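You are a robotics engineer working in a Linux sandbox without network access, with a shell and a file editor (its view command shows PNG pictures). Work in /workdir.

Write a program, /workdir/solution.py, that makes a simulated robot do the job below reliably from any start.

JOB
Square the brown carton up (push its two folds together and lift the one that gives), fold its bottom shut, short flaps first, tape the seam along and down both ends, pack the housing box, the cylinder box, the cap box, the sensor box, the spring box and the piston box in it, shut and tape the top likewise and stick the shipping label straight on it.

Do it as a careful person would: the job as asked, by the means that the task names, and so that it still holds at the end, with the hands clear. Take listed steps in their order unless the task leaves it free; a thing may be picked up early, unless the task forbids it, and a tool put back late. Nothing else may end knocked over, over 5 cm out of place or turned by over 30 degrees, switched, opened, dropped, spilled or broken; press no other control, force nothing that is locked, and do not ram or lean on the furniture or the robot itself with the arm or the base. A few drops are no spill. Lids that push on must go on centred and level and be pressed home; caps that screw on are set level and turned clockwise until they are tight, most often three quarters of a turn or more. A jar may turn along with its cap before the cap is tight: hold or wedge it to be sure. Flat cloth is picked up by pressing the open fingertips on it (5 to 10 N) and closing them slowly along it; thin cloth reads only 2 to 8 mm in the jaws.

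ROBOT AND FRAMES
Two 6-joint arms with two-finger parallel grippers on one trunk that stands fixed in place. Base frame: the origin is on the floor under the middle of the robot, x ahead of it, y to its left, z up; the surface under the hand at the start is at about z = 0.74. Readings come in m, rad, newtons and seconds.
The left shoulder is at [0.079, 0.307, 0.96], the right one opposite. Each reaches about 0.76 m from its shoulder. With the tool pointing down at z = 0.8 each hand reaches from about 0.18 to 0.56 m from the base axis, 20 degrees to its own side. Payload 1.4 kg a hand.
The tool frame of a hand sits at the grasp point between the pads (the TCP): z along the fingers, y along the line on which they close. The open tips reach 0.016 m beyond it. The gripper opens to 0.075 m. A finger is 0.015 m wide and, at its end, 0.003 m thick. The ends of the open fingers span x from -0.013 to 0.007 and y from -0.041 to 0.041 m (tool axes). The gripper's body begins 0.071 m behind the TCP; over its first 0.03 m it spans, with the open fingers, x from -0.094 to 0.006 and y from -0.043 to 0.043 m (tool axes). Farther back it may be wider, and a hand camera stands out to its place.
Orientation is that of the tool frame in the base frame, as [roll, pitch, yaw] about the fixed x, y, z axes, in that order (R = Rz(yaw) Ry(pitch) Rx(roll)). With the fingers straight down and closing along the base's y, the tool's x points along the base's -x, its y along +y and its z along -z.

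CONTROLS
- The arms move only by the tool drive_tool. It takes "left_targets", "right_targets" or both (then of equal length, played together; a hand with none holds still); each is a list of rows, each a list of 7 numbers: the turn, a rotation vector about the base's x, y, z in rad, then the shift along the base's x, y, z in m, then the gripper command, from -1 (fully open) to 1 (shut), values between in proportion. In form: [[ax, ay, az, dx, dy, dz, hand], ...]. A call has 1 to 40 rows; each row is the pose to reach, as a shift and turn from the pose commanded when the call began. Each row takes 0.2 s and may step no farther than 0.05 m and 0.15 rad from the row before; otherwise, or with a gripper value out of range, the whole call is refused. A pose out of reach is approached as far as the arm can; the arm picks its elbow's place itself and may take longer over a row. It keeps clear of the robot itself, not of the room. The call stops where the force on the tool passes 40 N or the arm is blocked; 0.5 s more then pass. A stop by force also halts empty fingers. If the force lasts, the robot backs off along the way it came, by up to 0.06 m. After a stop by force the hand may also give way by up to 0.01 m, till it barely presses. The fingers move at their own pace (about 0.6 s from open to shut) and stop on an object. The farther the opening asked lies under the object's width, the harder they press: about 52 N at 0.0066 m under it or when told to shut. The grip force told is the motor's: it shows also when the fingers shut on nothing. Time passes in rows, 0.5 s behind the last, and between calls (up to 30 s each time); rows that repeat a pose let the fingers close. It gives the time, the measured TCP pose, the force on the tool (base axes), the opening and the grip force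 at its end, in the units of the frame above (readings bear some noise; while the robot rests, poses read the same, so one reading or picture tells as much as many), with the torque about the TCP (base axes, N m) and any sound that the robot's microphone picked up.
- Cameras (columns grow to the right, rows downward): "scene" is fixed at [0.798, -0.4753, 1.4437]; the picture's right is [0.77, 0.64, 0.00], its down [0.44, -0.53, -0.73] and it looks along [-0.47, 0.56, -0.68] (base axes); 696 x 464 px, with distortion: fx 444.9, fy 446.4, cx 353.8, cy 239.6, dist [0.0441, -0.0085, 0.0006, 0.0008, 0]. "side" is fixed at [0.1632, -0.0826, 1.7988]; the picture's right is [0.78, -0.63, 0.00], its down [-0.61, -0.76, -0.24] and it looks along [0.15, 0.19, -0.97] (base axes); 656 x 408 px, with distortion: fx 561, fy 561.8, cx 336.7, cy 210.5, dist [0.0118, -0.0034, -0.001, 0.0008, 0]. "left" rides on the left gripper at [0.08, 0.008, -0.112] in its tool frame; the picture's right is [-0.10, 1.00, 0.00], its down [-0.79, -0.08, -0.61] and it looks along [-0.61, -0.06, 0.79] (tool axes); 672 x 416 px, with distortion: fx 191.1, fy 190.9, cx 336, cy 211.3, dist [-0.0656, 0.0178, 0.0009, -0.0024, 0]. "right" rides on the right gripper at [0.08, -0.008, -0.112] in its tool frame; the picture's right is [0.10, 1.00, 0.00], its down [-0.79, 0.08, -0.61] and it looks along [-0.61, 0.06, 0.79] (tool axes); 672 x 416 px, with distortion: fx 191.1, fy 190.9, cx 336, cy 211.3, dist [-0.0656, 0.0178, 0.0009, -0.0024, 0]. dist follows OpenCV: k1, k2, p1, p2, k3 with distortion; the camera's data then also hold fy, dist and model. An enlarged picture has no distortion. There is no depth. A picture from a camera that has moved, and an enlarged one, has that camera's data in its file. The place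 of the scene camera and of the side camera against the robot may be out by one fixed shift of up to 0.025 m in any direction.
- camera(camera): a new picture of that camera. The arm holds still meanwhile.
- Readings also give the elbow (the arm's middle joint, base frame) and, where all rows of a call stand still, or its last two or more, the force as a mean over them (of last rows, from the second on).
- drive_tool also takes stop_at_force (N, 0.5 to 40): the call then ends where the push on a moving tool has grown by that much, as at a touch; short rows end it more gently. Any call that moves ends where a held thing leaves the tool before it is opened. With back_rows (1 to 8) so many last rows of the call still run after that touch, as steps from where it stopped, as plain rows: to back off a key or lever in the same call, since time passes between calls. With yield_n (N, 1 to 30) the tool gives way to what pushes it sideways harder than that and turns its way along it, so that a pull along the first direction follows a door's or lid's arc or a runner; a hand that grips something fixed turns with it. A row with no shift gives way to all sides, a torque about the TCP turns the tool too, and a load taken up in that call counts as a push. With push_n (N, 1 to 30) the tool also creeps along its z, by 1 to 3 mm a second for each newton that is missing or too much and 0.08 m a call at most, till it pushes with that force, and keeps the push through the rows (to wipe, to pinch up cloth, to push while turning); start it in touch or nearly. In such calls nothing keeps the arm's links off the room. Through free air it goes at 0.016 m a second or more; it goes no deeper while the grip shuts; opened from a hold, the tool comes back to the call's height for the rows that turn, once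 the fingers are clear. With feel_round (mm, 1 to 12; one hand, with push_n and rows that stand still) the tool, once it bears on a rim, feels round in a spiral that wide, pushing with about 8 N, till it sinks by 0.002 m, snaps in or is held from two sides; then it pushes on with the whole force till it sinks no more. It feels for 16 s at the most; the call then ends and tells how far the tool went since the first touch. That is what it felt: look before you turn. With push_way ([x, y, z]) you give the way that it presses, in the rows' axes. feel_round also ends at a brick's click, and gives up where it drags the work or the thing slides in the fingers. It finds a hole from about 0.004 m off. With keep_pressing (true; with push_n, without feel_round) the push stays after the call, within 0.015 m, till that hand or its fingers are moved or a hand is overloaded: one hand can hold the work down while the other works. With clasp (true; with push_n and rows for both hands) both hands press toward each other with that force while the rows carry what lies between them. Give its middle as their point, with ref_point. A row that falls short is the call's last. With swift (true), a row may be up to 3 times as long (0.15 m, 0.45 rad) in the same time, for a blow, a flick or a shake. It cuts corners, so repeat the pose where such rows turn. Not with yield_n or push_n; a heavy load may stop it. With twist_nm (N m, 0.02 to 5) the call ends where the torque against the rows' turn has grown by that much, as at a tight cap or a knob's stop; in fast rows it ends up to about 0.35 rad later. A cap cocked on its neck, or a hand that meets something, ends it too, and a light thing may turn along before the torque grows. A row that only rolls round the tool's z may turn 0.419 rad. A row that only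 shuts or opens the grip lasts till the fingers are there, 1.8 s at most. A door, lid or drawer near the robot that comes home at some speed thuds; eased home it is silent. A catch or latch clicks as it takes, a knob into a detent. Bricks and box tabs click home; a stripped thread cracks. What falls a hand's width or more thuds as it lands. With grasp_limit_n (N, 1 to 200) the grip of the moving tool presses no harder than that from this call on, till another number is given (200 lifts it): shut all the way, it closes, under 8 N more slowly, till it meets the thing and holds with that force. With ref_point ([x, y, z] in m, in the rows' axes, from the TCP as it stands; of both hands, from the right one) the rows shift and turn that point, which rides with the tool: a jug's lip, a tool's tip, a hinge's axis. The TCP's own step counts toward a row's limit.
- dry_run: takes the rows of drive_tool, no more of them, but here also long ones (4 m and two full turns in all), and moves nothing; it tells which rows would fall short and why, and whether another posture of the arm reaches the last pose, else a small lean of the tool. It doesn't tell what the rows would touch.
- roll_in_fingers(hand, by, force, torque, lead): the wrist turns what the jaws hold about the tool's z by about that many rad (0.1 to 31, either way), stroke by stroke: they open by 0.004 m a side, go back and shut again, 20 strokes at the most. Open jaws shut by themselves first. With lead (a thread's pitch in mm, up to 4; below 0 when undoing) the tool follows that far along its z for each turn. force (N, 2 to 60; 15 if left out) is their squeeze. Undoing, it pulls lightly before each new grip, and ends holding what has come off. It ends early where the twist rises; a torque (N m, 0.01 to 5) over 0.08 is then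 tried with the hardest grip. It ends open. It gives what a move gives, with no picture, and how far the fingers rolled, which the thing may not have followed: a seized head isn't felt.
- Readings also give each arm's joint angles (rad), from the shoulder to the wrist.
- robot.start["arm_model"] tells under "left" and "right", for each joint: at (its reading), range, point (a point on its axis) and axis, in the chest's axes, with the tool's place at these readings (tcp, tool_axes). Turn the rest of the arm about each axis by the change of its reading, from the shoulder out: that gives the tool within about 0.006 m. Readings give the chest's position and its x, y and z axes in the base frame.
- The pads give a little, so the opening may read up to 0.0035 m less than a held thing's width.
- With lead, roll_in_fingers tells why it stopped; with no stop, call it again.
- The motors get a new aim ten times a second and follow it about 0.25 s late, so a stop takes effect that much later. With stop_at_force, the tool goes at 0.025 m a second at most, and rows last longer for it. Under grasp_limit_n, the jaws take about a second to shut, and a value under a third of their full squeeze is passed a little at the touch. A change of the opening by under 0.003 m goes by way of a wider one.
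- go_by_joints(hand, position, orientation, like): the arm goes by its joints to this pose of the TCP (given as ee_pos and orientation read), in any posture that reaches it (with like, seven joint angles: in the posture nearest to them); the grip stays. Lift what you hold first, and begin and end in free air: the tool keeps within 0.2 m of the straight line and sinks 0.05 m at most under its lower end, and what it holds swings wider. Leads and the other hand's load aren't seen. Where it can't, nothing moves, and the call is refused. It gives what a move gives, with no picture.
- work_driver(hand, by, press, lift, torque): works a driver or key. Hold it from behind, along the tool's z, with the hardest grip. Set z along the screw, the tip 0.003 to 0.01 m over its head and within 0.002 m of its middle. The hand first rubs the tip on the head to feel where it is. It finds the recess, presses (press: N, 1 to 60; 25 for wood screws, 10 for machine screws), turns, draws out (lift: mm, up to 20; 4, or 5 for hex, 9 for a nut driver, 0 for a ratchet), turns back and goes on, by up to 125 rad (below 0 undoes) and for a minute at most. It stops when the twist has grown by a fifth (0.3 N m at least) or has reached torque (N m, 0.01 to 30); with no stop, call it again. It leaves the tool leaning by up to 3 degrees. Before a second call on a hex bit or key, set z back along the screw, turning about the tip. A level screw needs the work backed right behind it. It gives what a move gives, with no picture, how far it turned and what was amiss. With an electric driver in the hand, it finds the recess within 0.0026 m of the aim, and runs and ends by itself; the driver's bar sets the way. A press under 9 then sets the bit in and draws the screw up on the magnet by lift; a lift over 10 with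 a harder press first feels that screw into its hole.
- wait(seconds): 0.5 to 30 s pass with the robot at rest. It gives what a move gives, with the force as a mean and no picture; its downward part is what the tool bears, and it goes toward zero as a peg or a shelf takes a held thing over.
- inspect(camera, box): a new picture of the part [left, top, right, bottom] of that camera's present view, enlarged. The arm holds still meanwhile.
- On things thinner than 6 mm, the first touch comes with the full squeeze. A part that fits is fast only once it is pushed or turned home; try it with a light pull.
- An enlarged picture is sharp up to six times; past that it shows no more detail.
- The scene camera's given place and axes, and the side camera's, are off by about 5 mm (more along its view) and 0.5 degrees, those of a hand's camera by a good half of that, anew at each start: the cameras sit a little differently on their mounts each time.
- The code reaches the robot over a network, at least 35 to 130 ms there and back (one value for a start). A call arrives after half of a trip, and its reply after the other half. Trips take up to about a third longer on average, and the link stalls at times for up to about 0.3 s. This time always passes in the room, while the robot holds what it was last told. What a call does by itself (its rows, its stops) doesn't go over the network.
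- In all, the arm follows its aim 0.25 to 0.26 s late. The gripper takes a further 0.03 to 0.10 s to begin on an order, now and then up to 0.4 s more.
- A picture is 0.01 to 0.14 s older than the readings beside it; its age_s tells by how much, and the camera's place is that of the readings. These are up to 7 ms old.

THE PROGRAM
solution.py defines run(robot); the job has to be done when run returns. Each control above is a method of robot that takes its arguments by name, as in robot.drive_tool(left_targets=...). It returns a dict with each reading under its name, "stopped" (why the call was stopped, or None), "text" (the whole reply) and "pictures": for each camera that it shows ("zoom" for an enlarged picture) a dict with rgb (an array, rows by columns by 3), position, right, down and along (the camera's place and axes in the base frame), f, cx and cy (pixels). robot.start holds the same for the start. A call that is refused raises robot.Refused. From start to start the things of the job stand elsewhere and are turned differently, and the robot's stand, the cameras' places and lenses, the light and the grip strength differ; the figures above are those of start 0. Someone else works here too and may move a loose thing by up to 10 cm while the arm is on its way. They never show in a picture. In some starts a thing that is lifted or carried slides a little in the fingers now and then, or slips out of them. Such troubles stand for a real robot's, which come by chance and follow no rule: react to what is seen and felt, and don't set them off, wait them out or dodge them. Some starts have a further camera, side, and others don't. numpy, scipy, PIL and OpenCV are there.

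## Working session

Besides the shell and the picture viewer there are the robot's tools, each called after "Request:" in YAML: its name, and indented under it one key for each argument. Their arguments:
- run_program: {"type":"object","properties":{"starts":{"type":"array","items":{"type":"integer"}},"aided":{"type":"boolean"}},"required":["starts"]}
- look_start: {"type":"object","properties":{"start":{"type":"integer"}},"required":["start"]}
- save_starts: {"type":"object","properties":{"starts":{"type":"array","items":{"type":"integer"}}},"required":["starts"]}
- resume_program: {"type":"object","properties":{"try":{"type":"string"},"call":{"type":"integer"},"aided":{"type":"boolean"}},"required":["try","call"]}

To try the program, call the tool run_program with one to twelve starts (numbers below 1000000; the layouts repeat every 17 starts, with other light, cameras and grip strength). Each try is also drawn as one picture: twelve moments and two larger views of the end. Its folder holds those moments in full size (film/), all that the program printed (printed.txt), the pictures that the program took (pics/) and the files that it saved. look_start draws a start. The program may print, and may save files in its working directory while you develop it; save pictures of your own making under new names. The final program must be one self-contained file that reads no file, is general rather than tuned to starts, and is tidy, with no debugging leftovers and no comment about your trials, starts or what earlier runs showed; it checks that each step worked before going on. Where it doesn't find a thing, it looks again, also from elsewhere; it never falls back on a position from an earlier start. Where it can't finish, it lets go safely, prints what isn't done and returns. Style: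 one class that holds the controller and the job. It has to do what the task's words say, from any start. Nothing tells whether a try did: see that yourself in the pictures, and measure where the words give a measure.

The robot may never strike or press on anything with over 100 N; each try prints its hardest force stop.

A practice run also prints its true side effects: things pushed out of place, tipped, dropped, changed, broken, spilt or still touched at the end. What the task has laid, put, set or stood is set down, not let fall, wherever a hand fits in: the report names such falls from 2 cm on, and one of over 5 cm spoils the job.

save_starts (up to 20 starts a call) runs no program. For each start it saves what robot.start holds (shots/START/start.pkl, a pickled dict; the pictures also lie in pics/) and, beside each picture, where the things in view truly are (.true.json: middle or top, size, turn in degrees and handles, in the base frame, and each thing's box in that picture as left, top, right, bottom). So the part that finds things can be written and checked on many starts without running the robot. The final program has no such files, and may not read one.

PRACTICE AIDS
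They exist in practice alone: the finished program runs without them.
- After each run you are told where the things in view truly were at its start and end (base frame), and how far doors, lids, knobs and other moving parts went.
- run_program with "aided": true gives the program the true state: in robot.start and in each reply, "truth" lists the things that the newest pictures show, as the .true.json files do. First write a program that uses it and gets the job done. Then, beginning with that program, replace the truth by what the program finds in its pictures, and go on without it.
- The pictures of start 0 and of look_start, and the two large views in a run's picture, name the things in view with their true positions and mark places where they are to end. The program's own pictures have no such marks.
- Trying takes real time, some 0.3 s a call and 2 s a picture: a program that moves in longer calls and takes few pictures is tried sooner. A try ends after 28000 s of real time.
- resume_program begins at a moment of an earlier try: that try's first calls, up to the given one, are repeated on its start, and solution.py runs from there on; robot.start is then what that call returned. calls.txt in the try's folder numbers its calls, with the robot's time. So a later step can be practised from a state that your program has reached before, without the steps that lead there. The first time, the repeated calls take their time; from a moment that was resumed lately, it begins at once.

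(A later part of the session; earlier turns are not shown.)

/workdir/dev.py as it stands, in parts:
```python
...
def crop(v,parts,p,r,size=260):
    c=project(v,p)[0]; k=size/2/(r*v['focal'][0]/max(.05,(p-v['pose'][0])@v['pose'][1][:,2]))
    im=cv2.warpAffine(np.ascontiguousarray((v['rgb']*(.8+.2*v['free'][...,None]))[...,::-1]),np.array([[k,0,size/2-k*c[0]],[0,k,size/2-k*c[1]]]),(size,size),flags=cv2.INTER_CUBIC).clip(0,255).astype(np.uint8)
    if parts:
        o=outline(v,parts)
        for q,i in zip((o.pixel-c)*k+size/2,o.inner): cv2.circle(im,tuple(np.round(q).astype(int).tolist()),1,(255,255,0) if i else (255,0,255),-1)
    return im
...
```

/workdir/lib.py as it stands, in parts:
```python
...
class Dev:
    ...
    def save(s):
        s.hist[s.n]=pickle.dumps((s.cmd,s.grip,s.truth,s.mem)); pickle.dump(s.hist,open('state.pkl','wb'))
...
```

View /workdir/v/ends121.png

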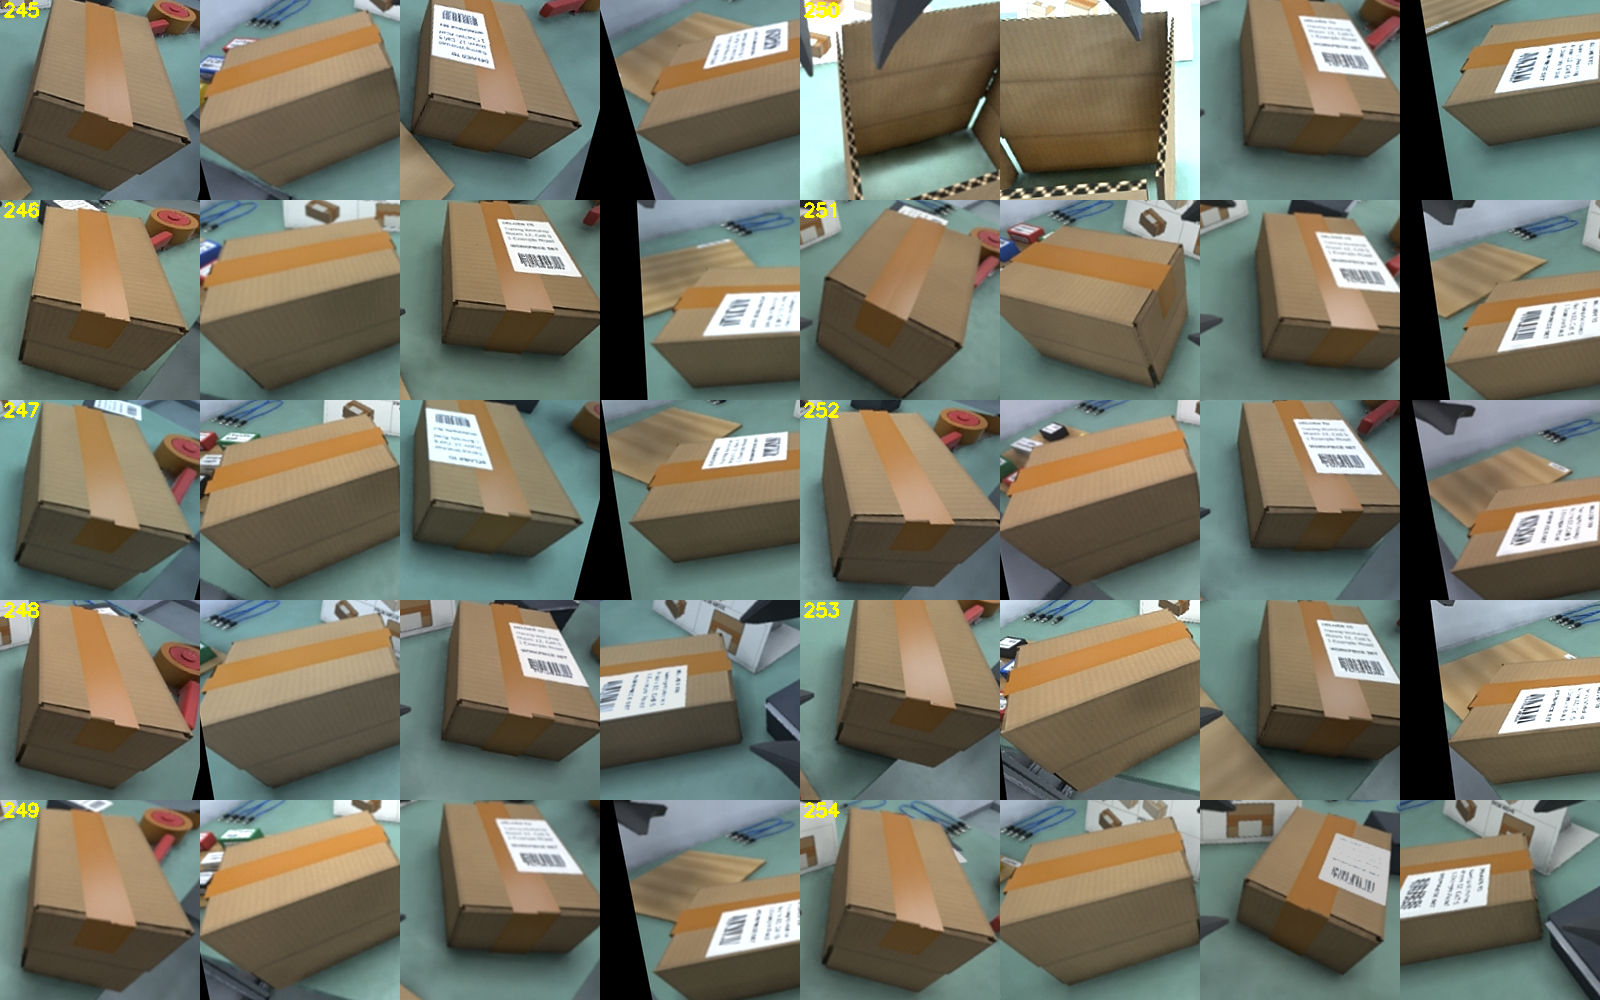

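View /workdir/v/p250.png

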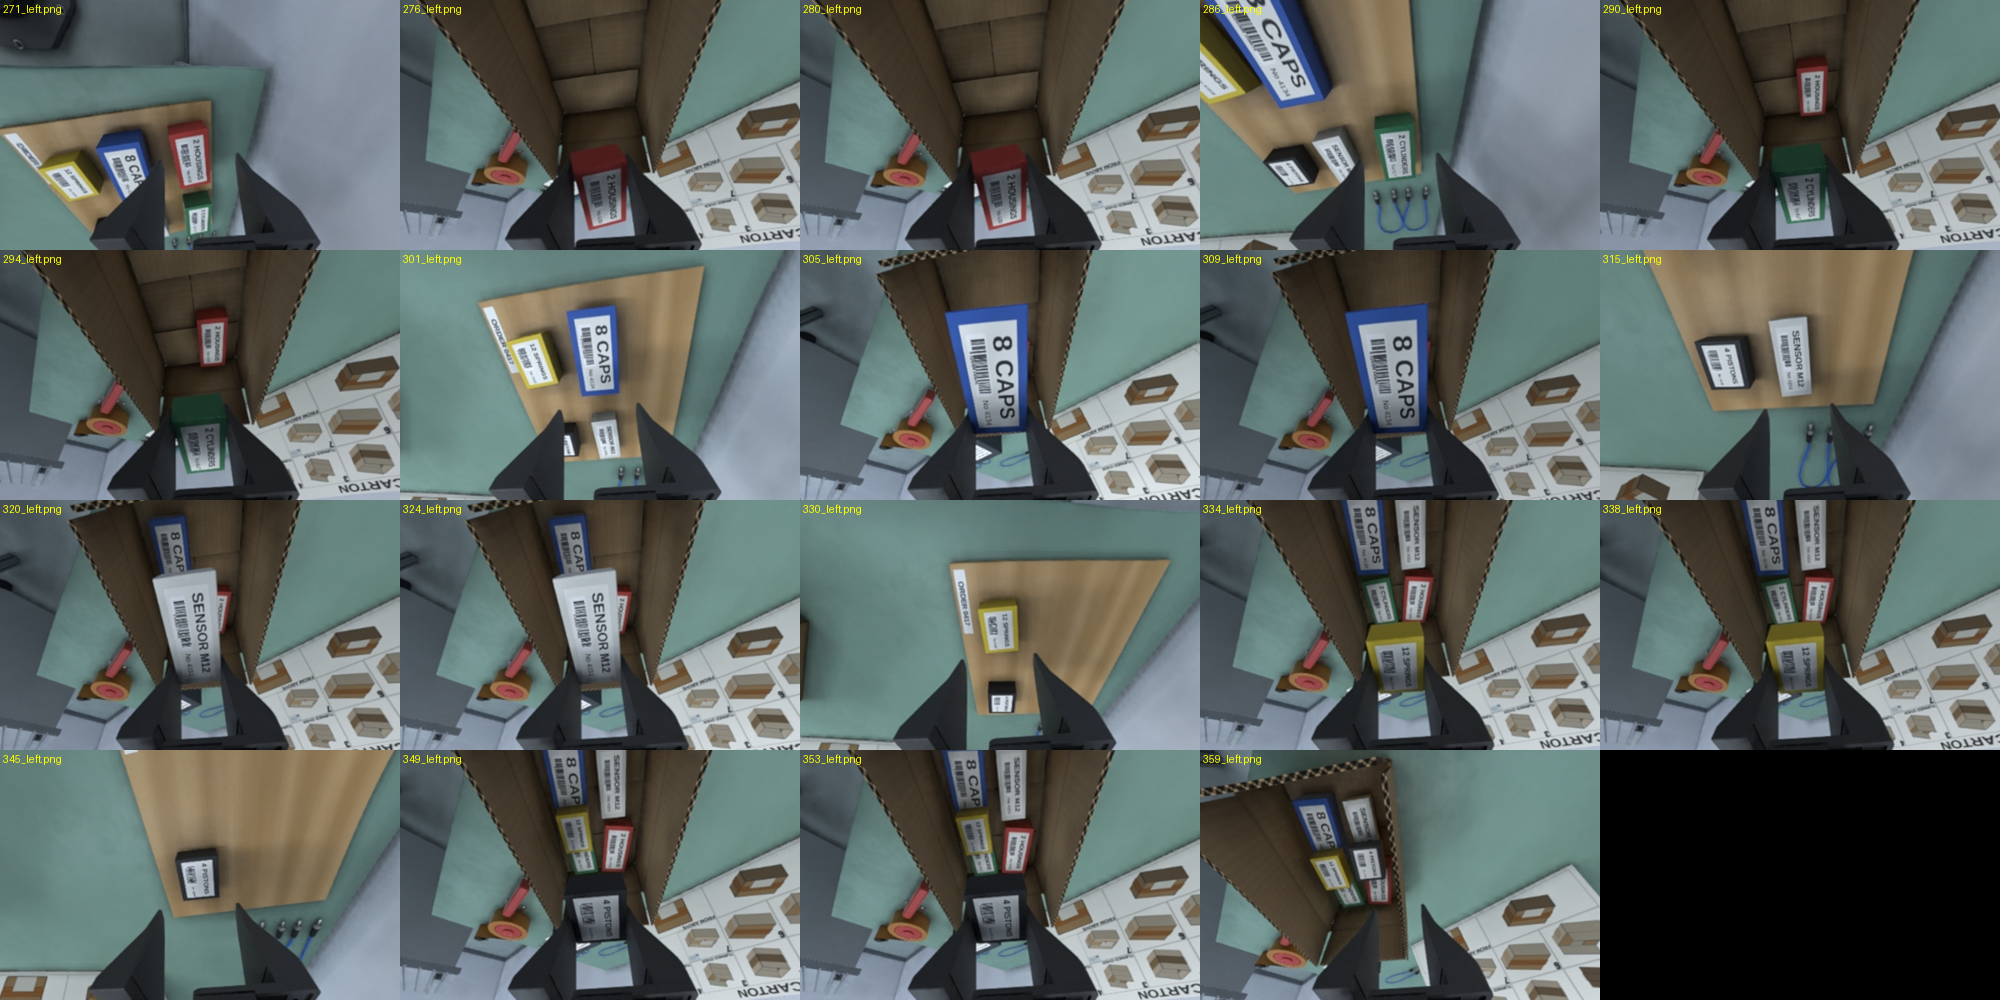

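View /workdir/v/p254.png

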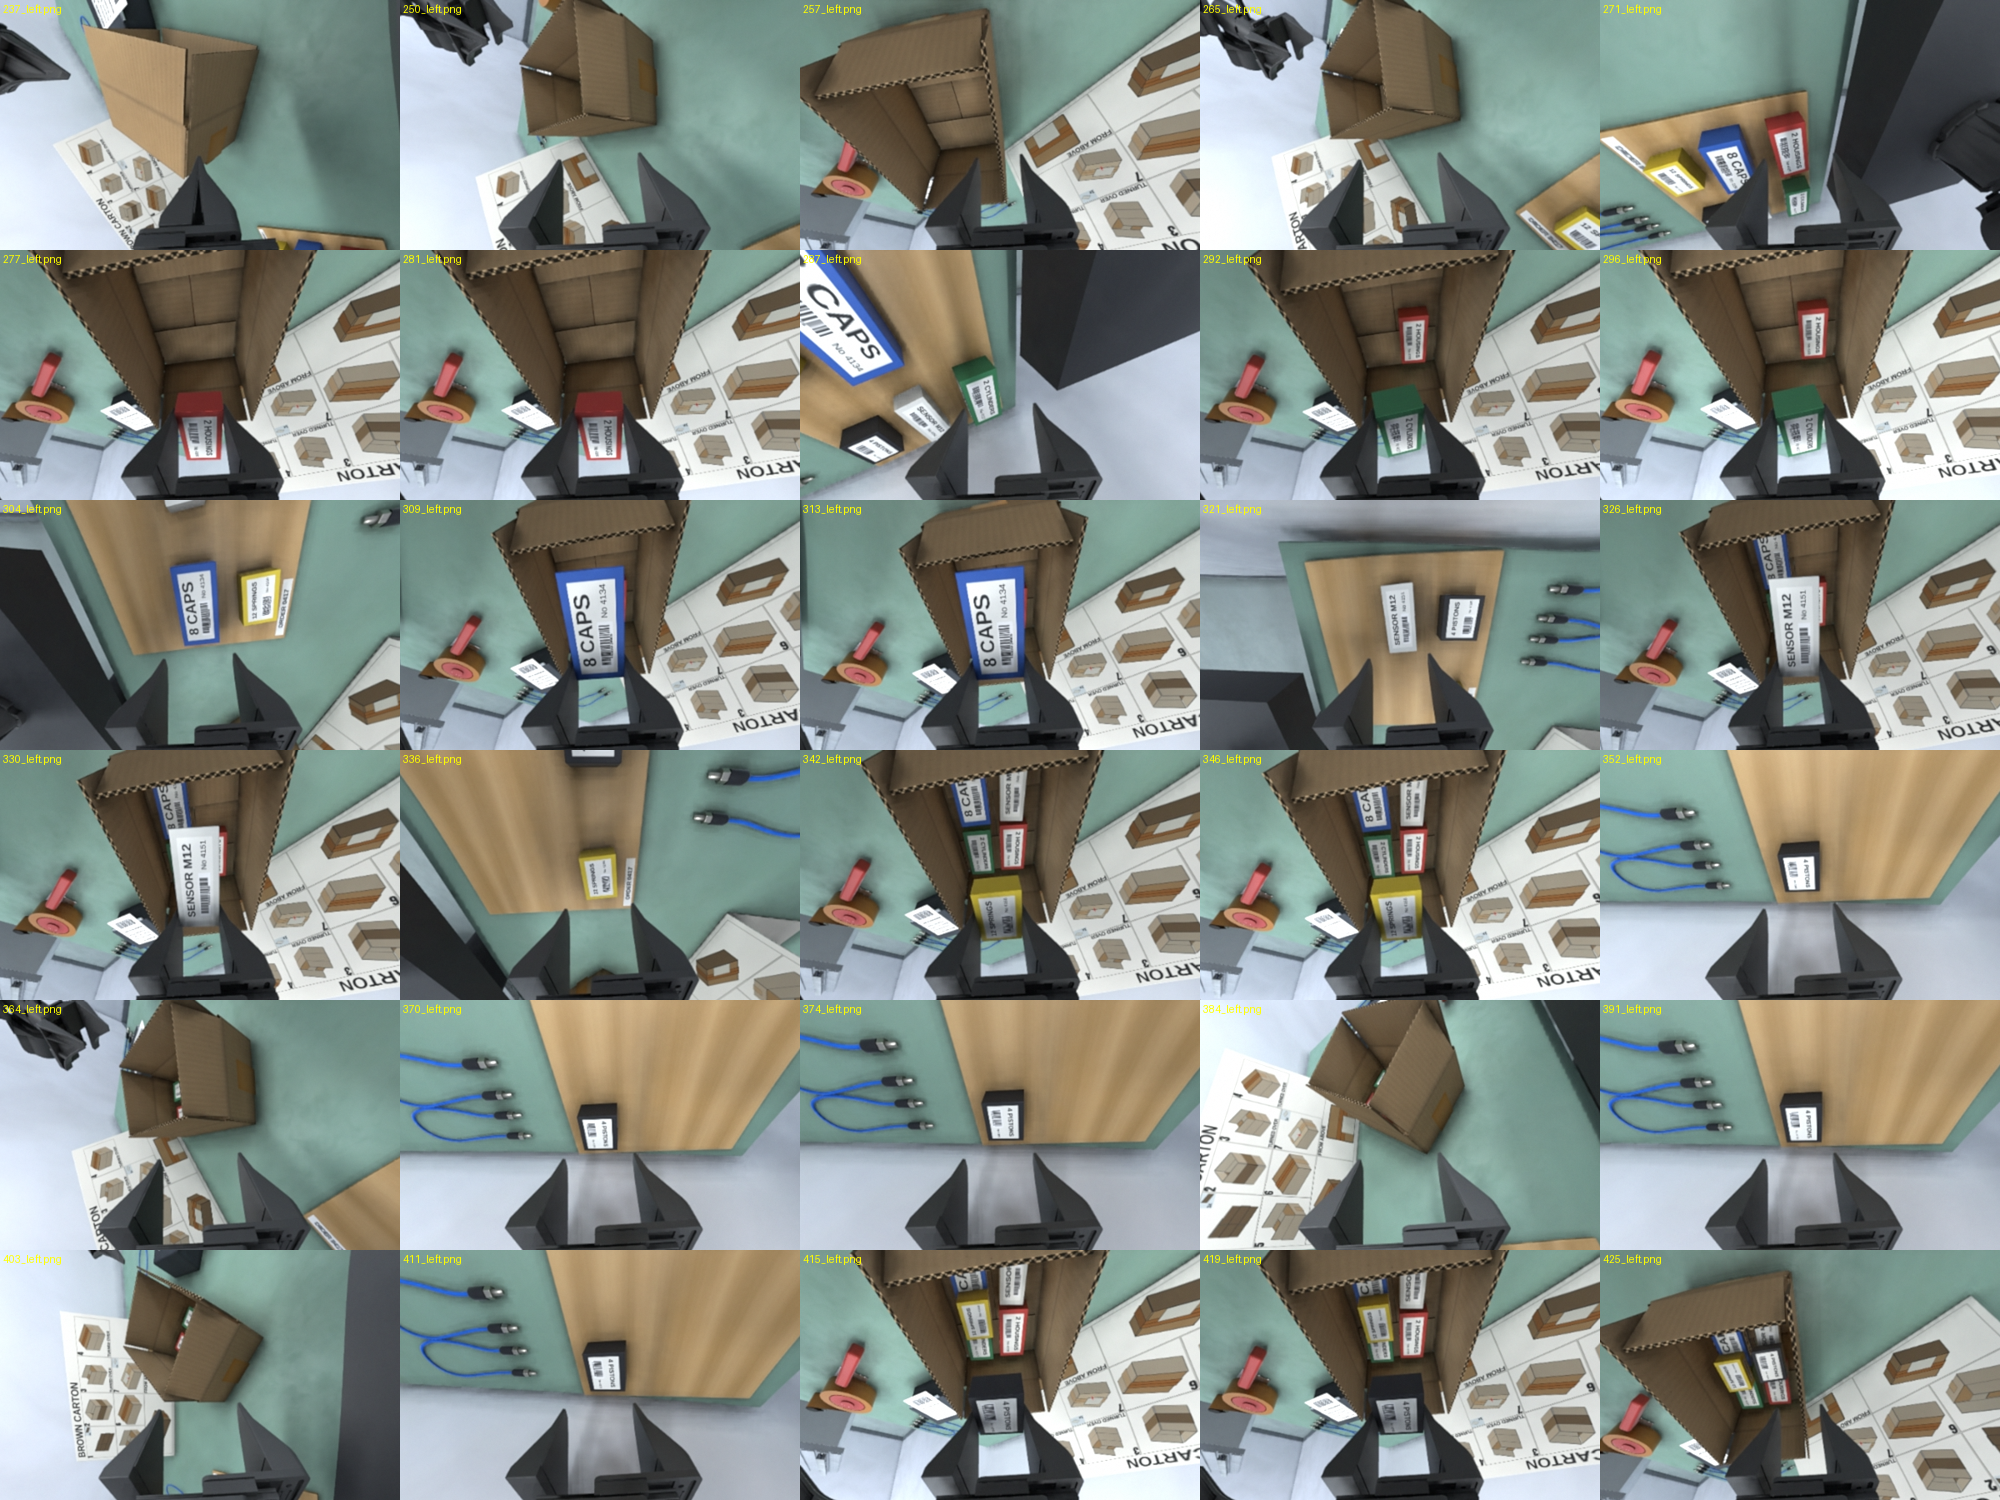

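```bash
cd /workdir; python3 - <<'E'
from PIL import Image, ImageDraw
import glob,os
def sheet(fs,out,w=330,h=230,n=6,crop=None):
    M=Image.new('RGB',(n*w,((len(fs)+n-1)//n)*h))
    for i,f in enumerate(fs):
        im=Image.open(f).convert('RGB')
        if 'zoom' not in f: im=im.crop((116,0,556,300))
        im=im.resize((w,h)); ImageDraw.Draw(im).text((3,3),f.split('/')[1][-3:]+' '+os.path.basename(f),fill='yellow'); M.paste(im,(i%n*w,i//n*h))
    M.save(out)
num=lambda f:int(os.path.basename(f)[:3])
g=lambda s,k,a,b:[f for f in sorted(glob.glob(f'runs/121_start{s}/pics/*_{k}.png')) if a<=num(f)<=b]
sheet(g(250,'left',175,240)[-6:]+g(250,'right',175,240)[-6:]+g(251,'right',62,330)[:30],'v/b.png')
fs=[]
for s in range(245,255): fs+=g(s,'right',0,999)[-5:-1]+g(s,'zoom',0,999)[-2:]
sheet(fs,'v/c.png',300,200)
E
cmp solution.py runs/121_start245/solution.py && echo same; grep -n "holds the" -B4 solution.py | head -12
```

```text
same
1030-    return Recipe(steps, HOIST_CHOICES)
1031-
1032-
1033-def dangling():
1034:    """The left hand holds the upright tube by its far flap, just clear of the table."""
--
1209-
1210-def taping(centre, grasp=GUN_GRASP, aside=0.0):
1211-    """Rolls tape up the right end, along the seam and, so far `aside`, down the left end, and cuts it off.
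1212-
1213:    The left hand holds the flaps till the tape does, and then backs the carton from beside the seam.
--
```

View /workdir/v/b.png

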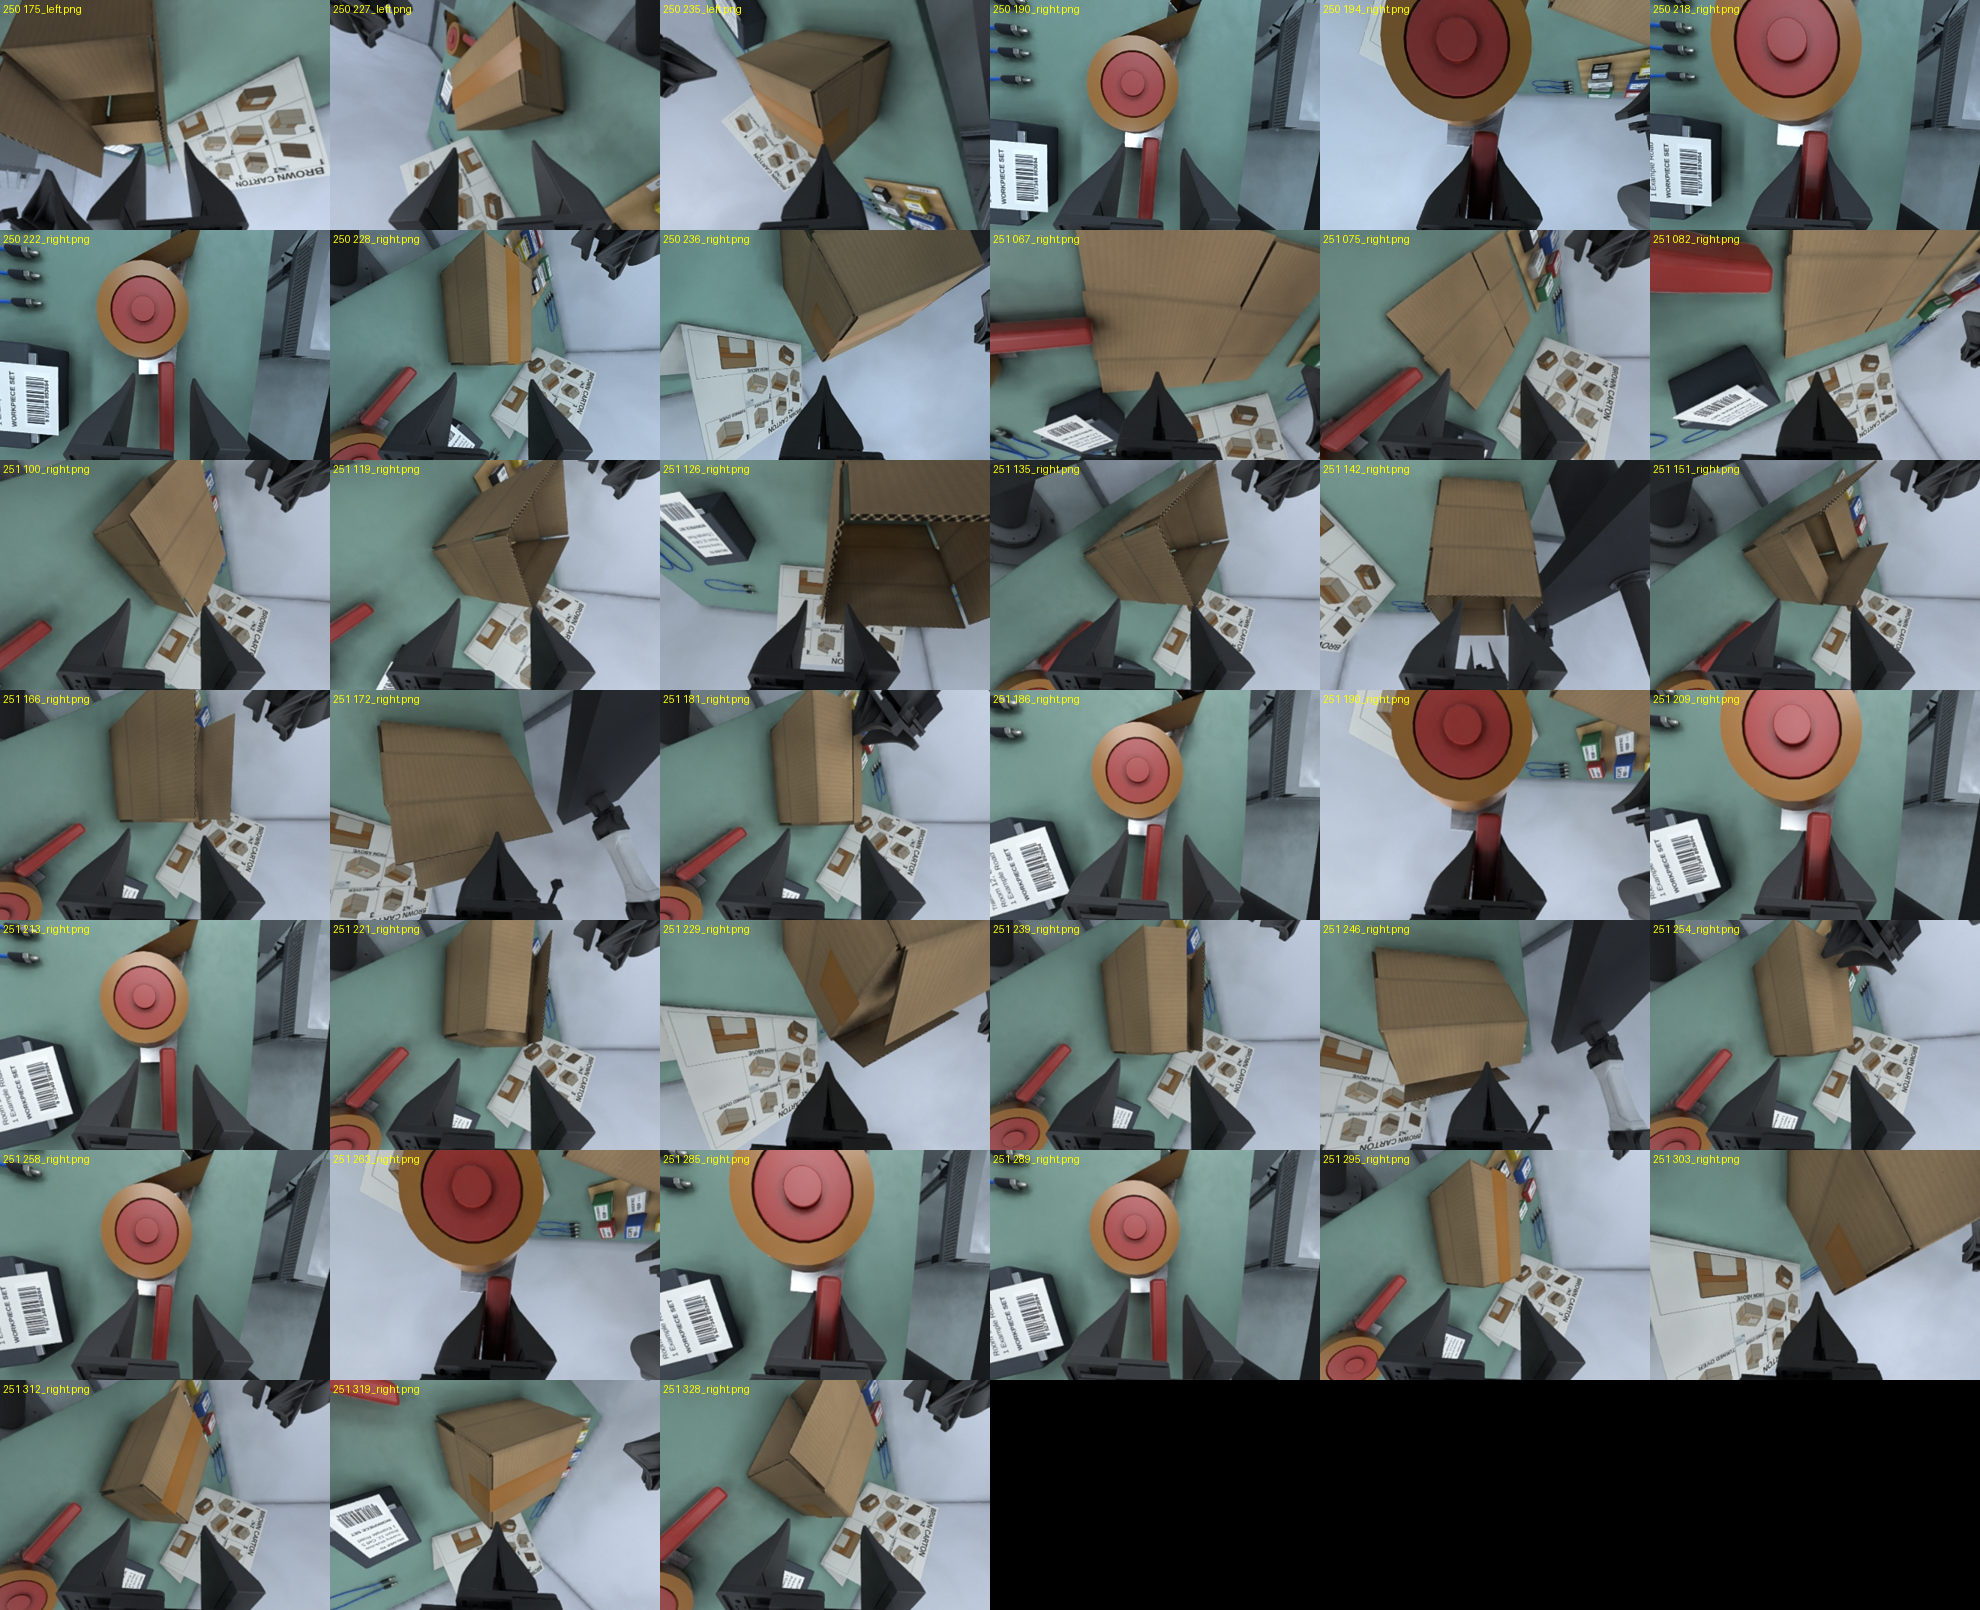

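View /workdir/v/c.png

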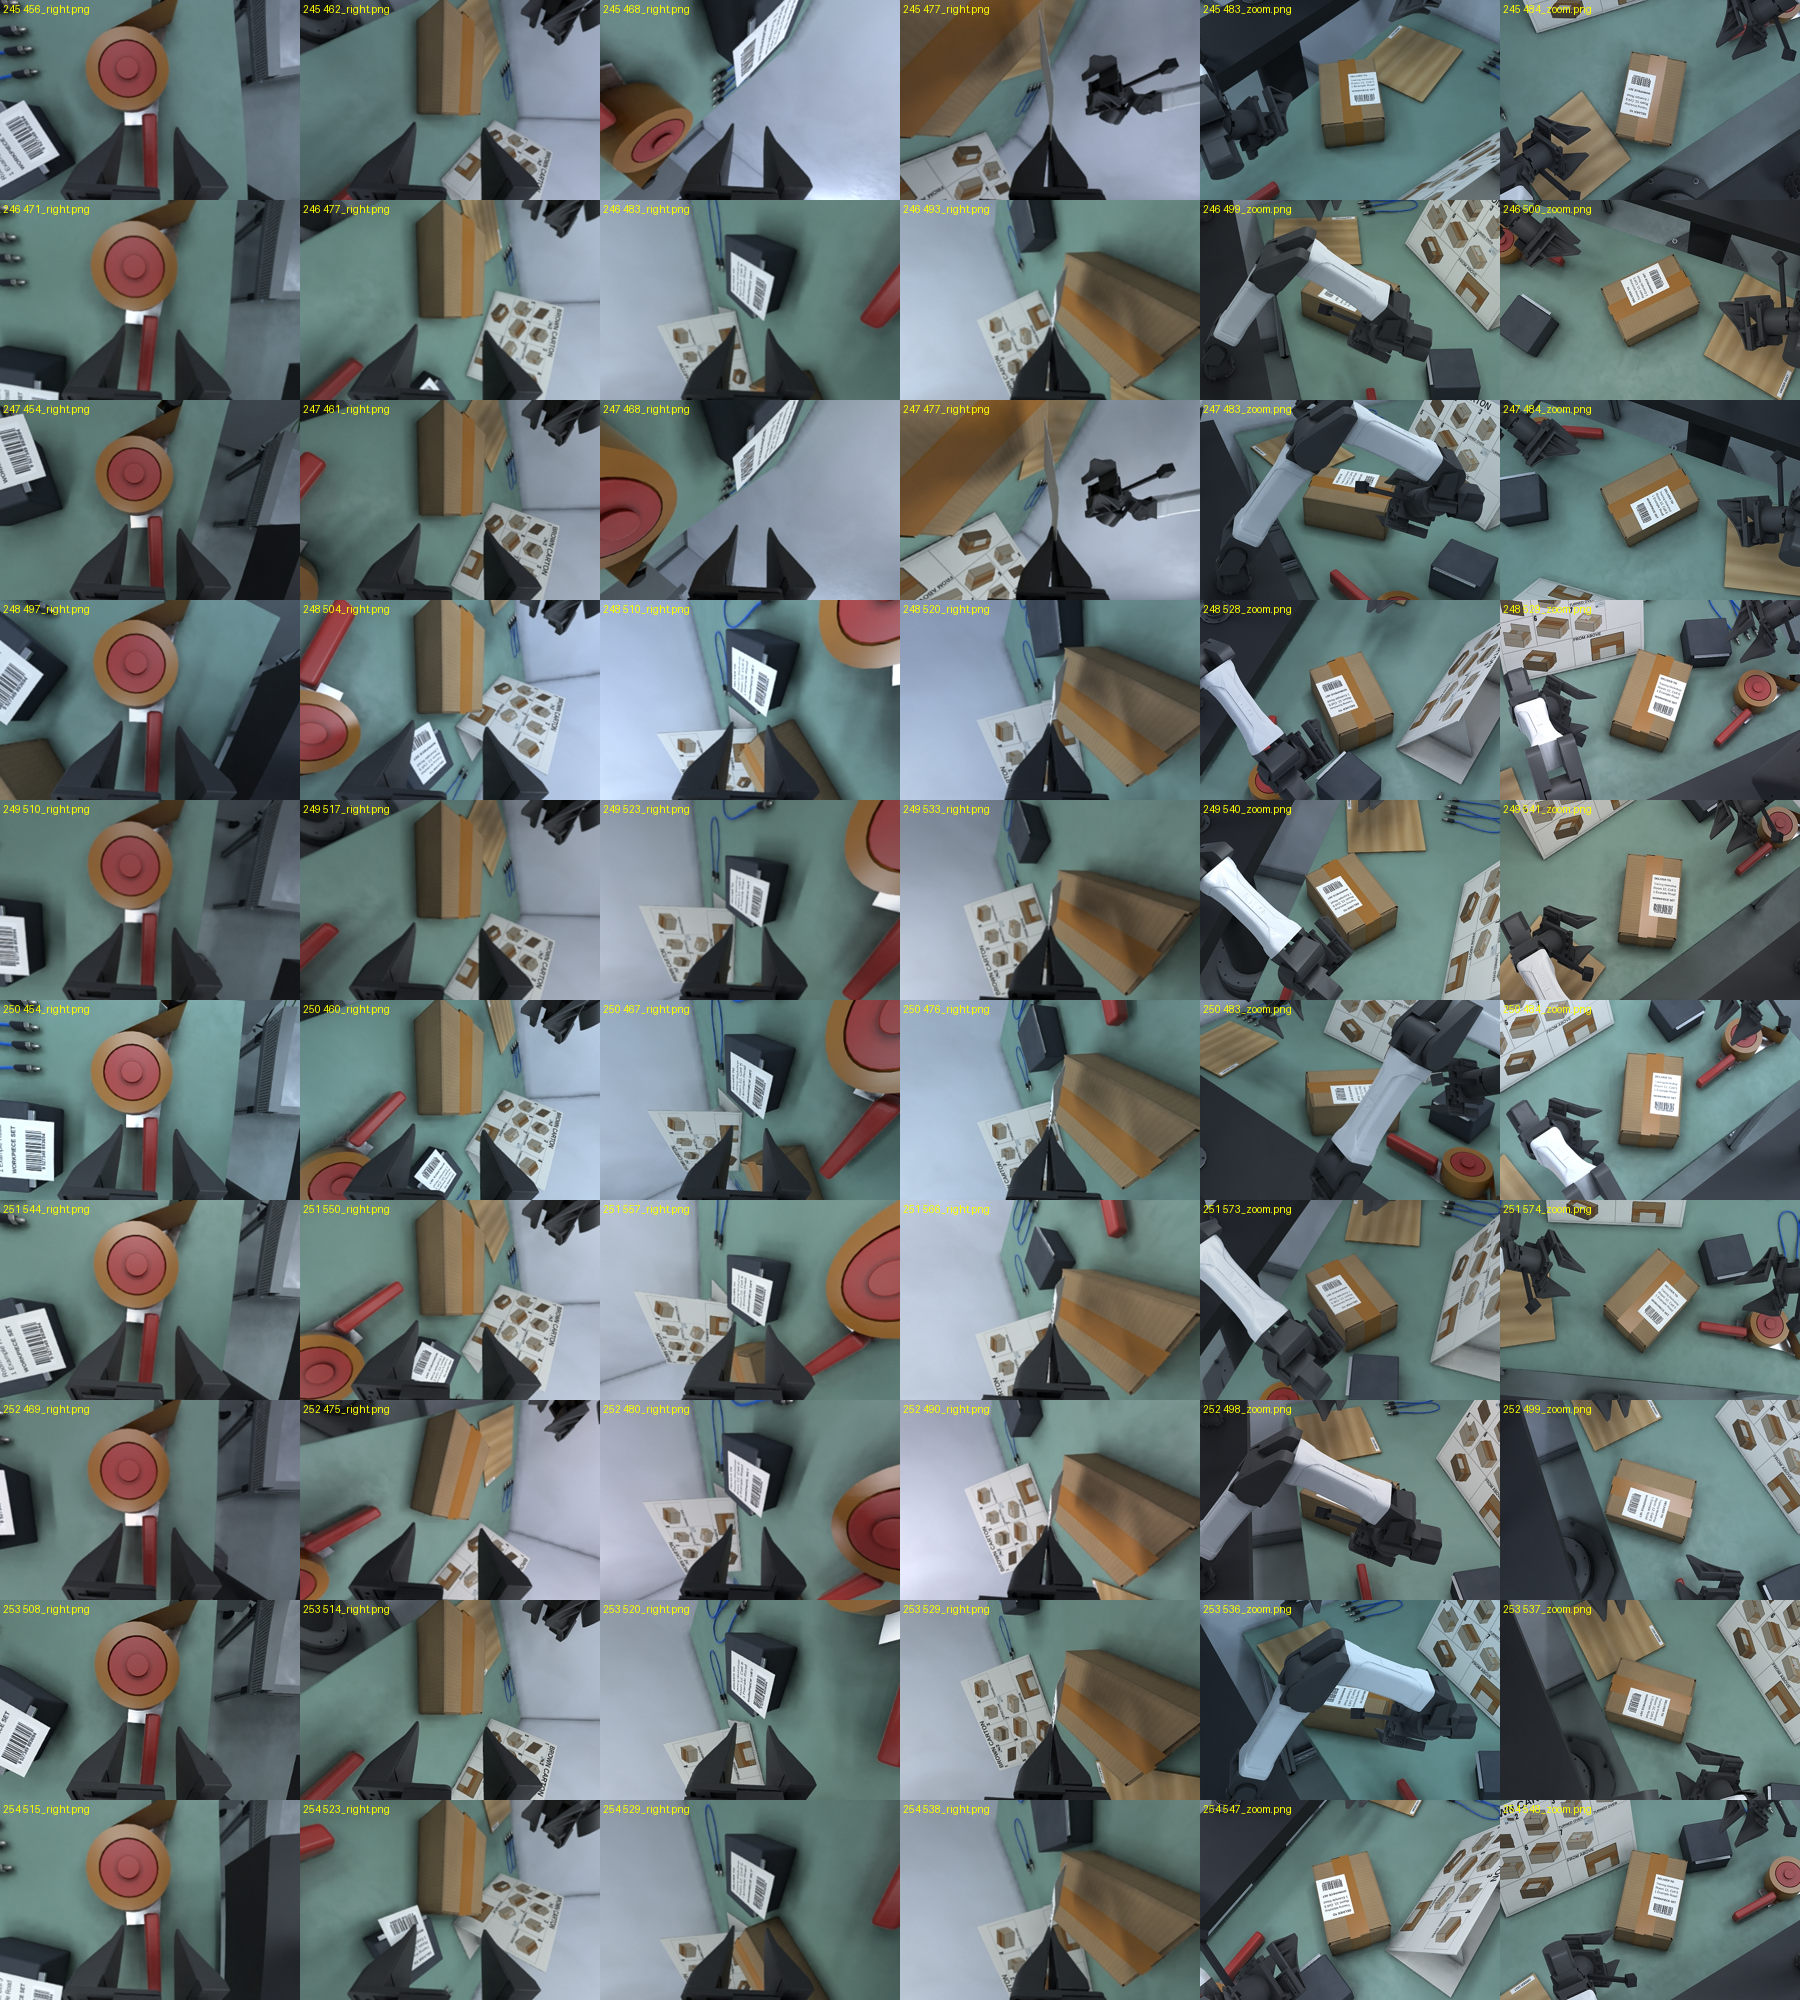

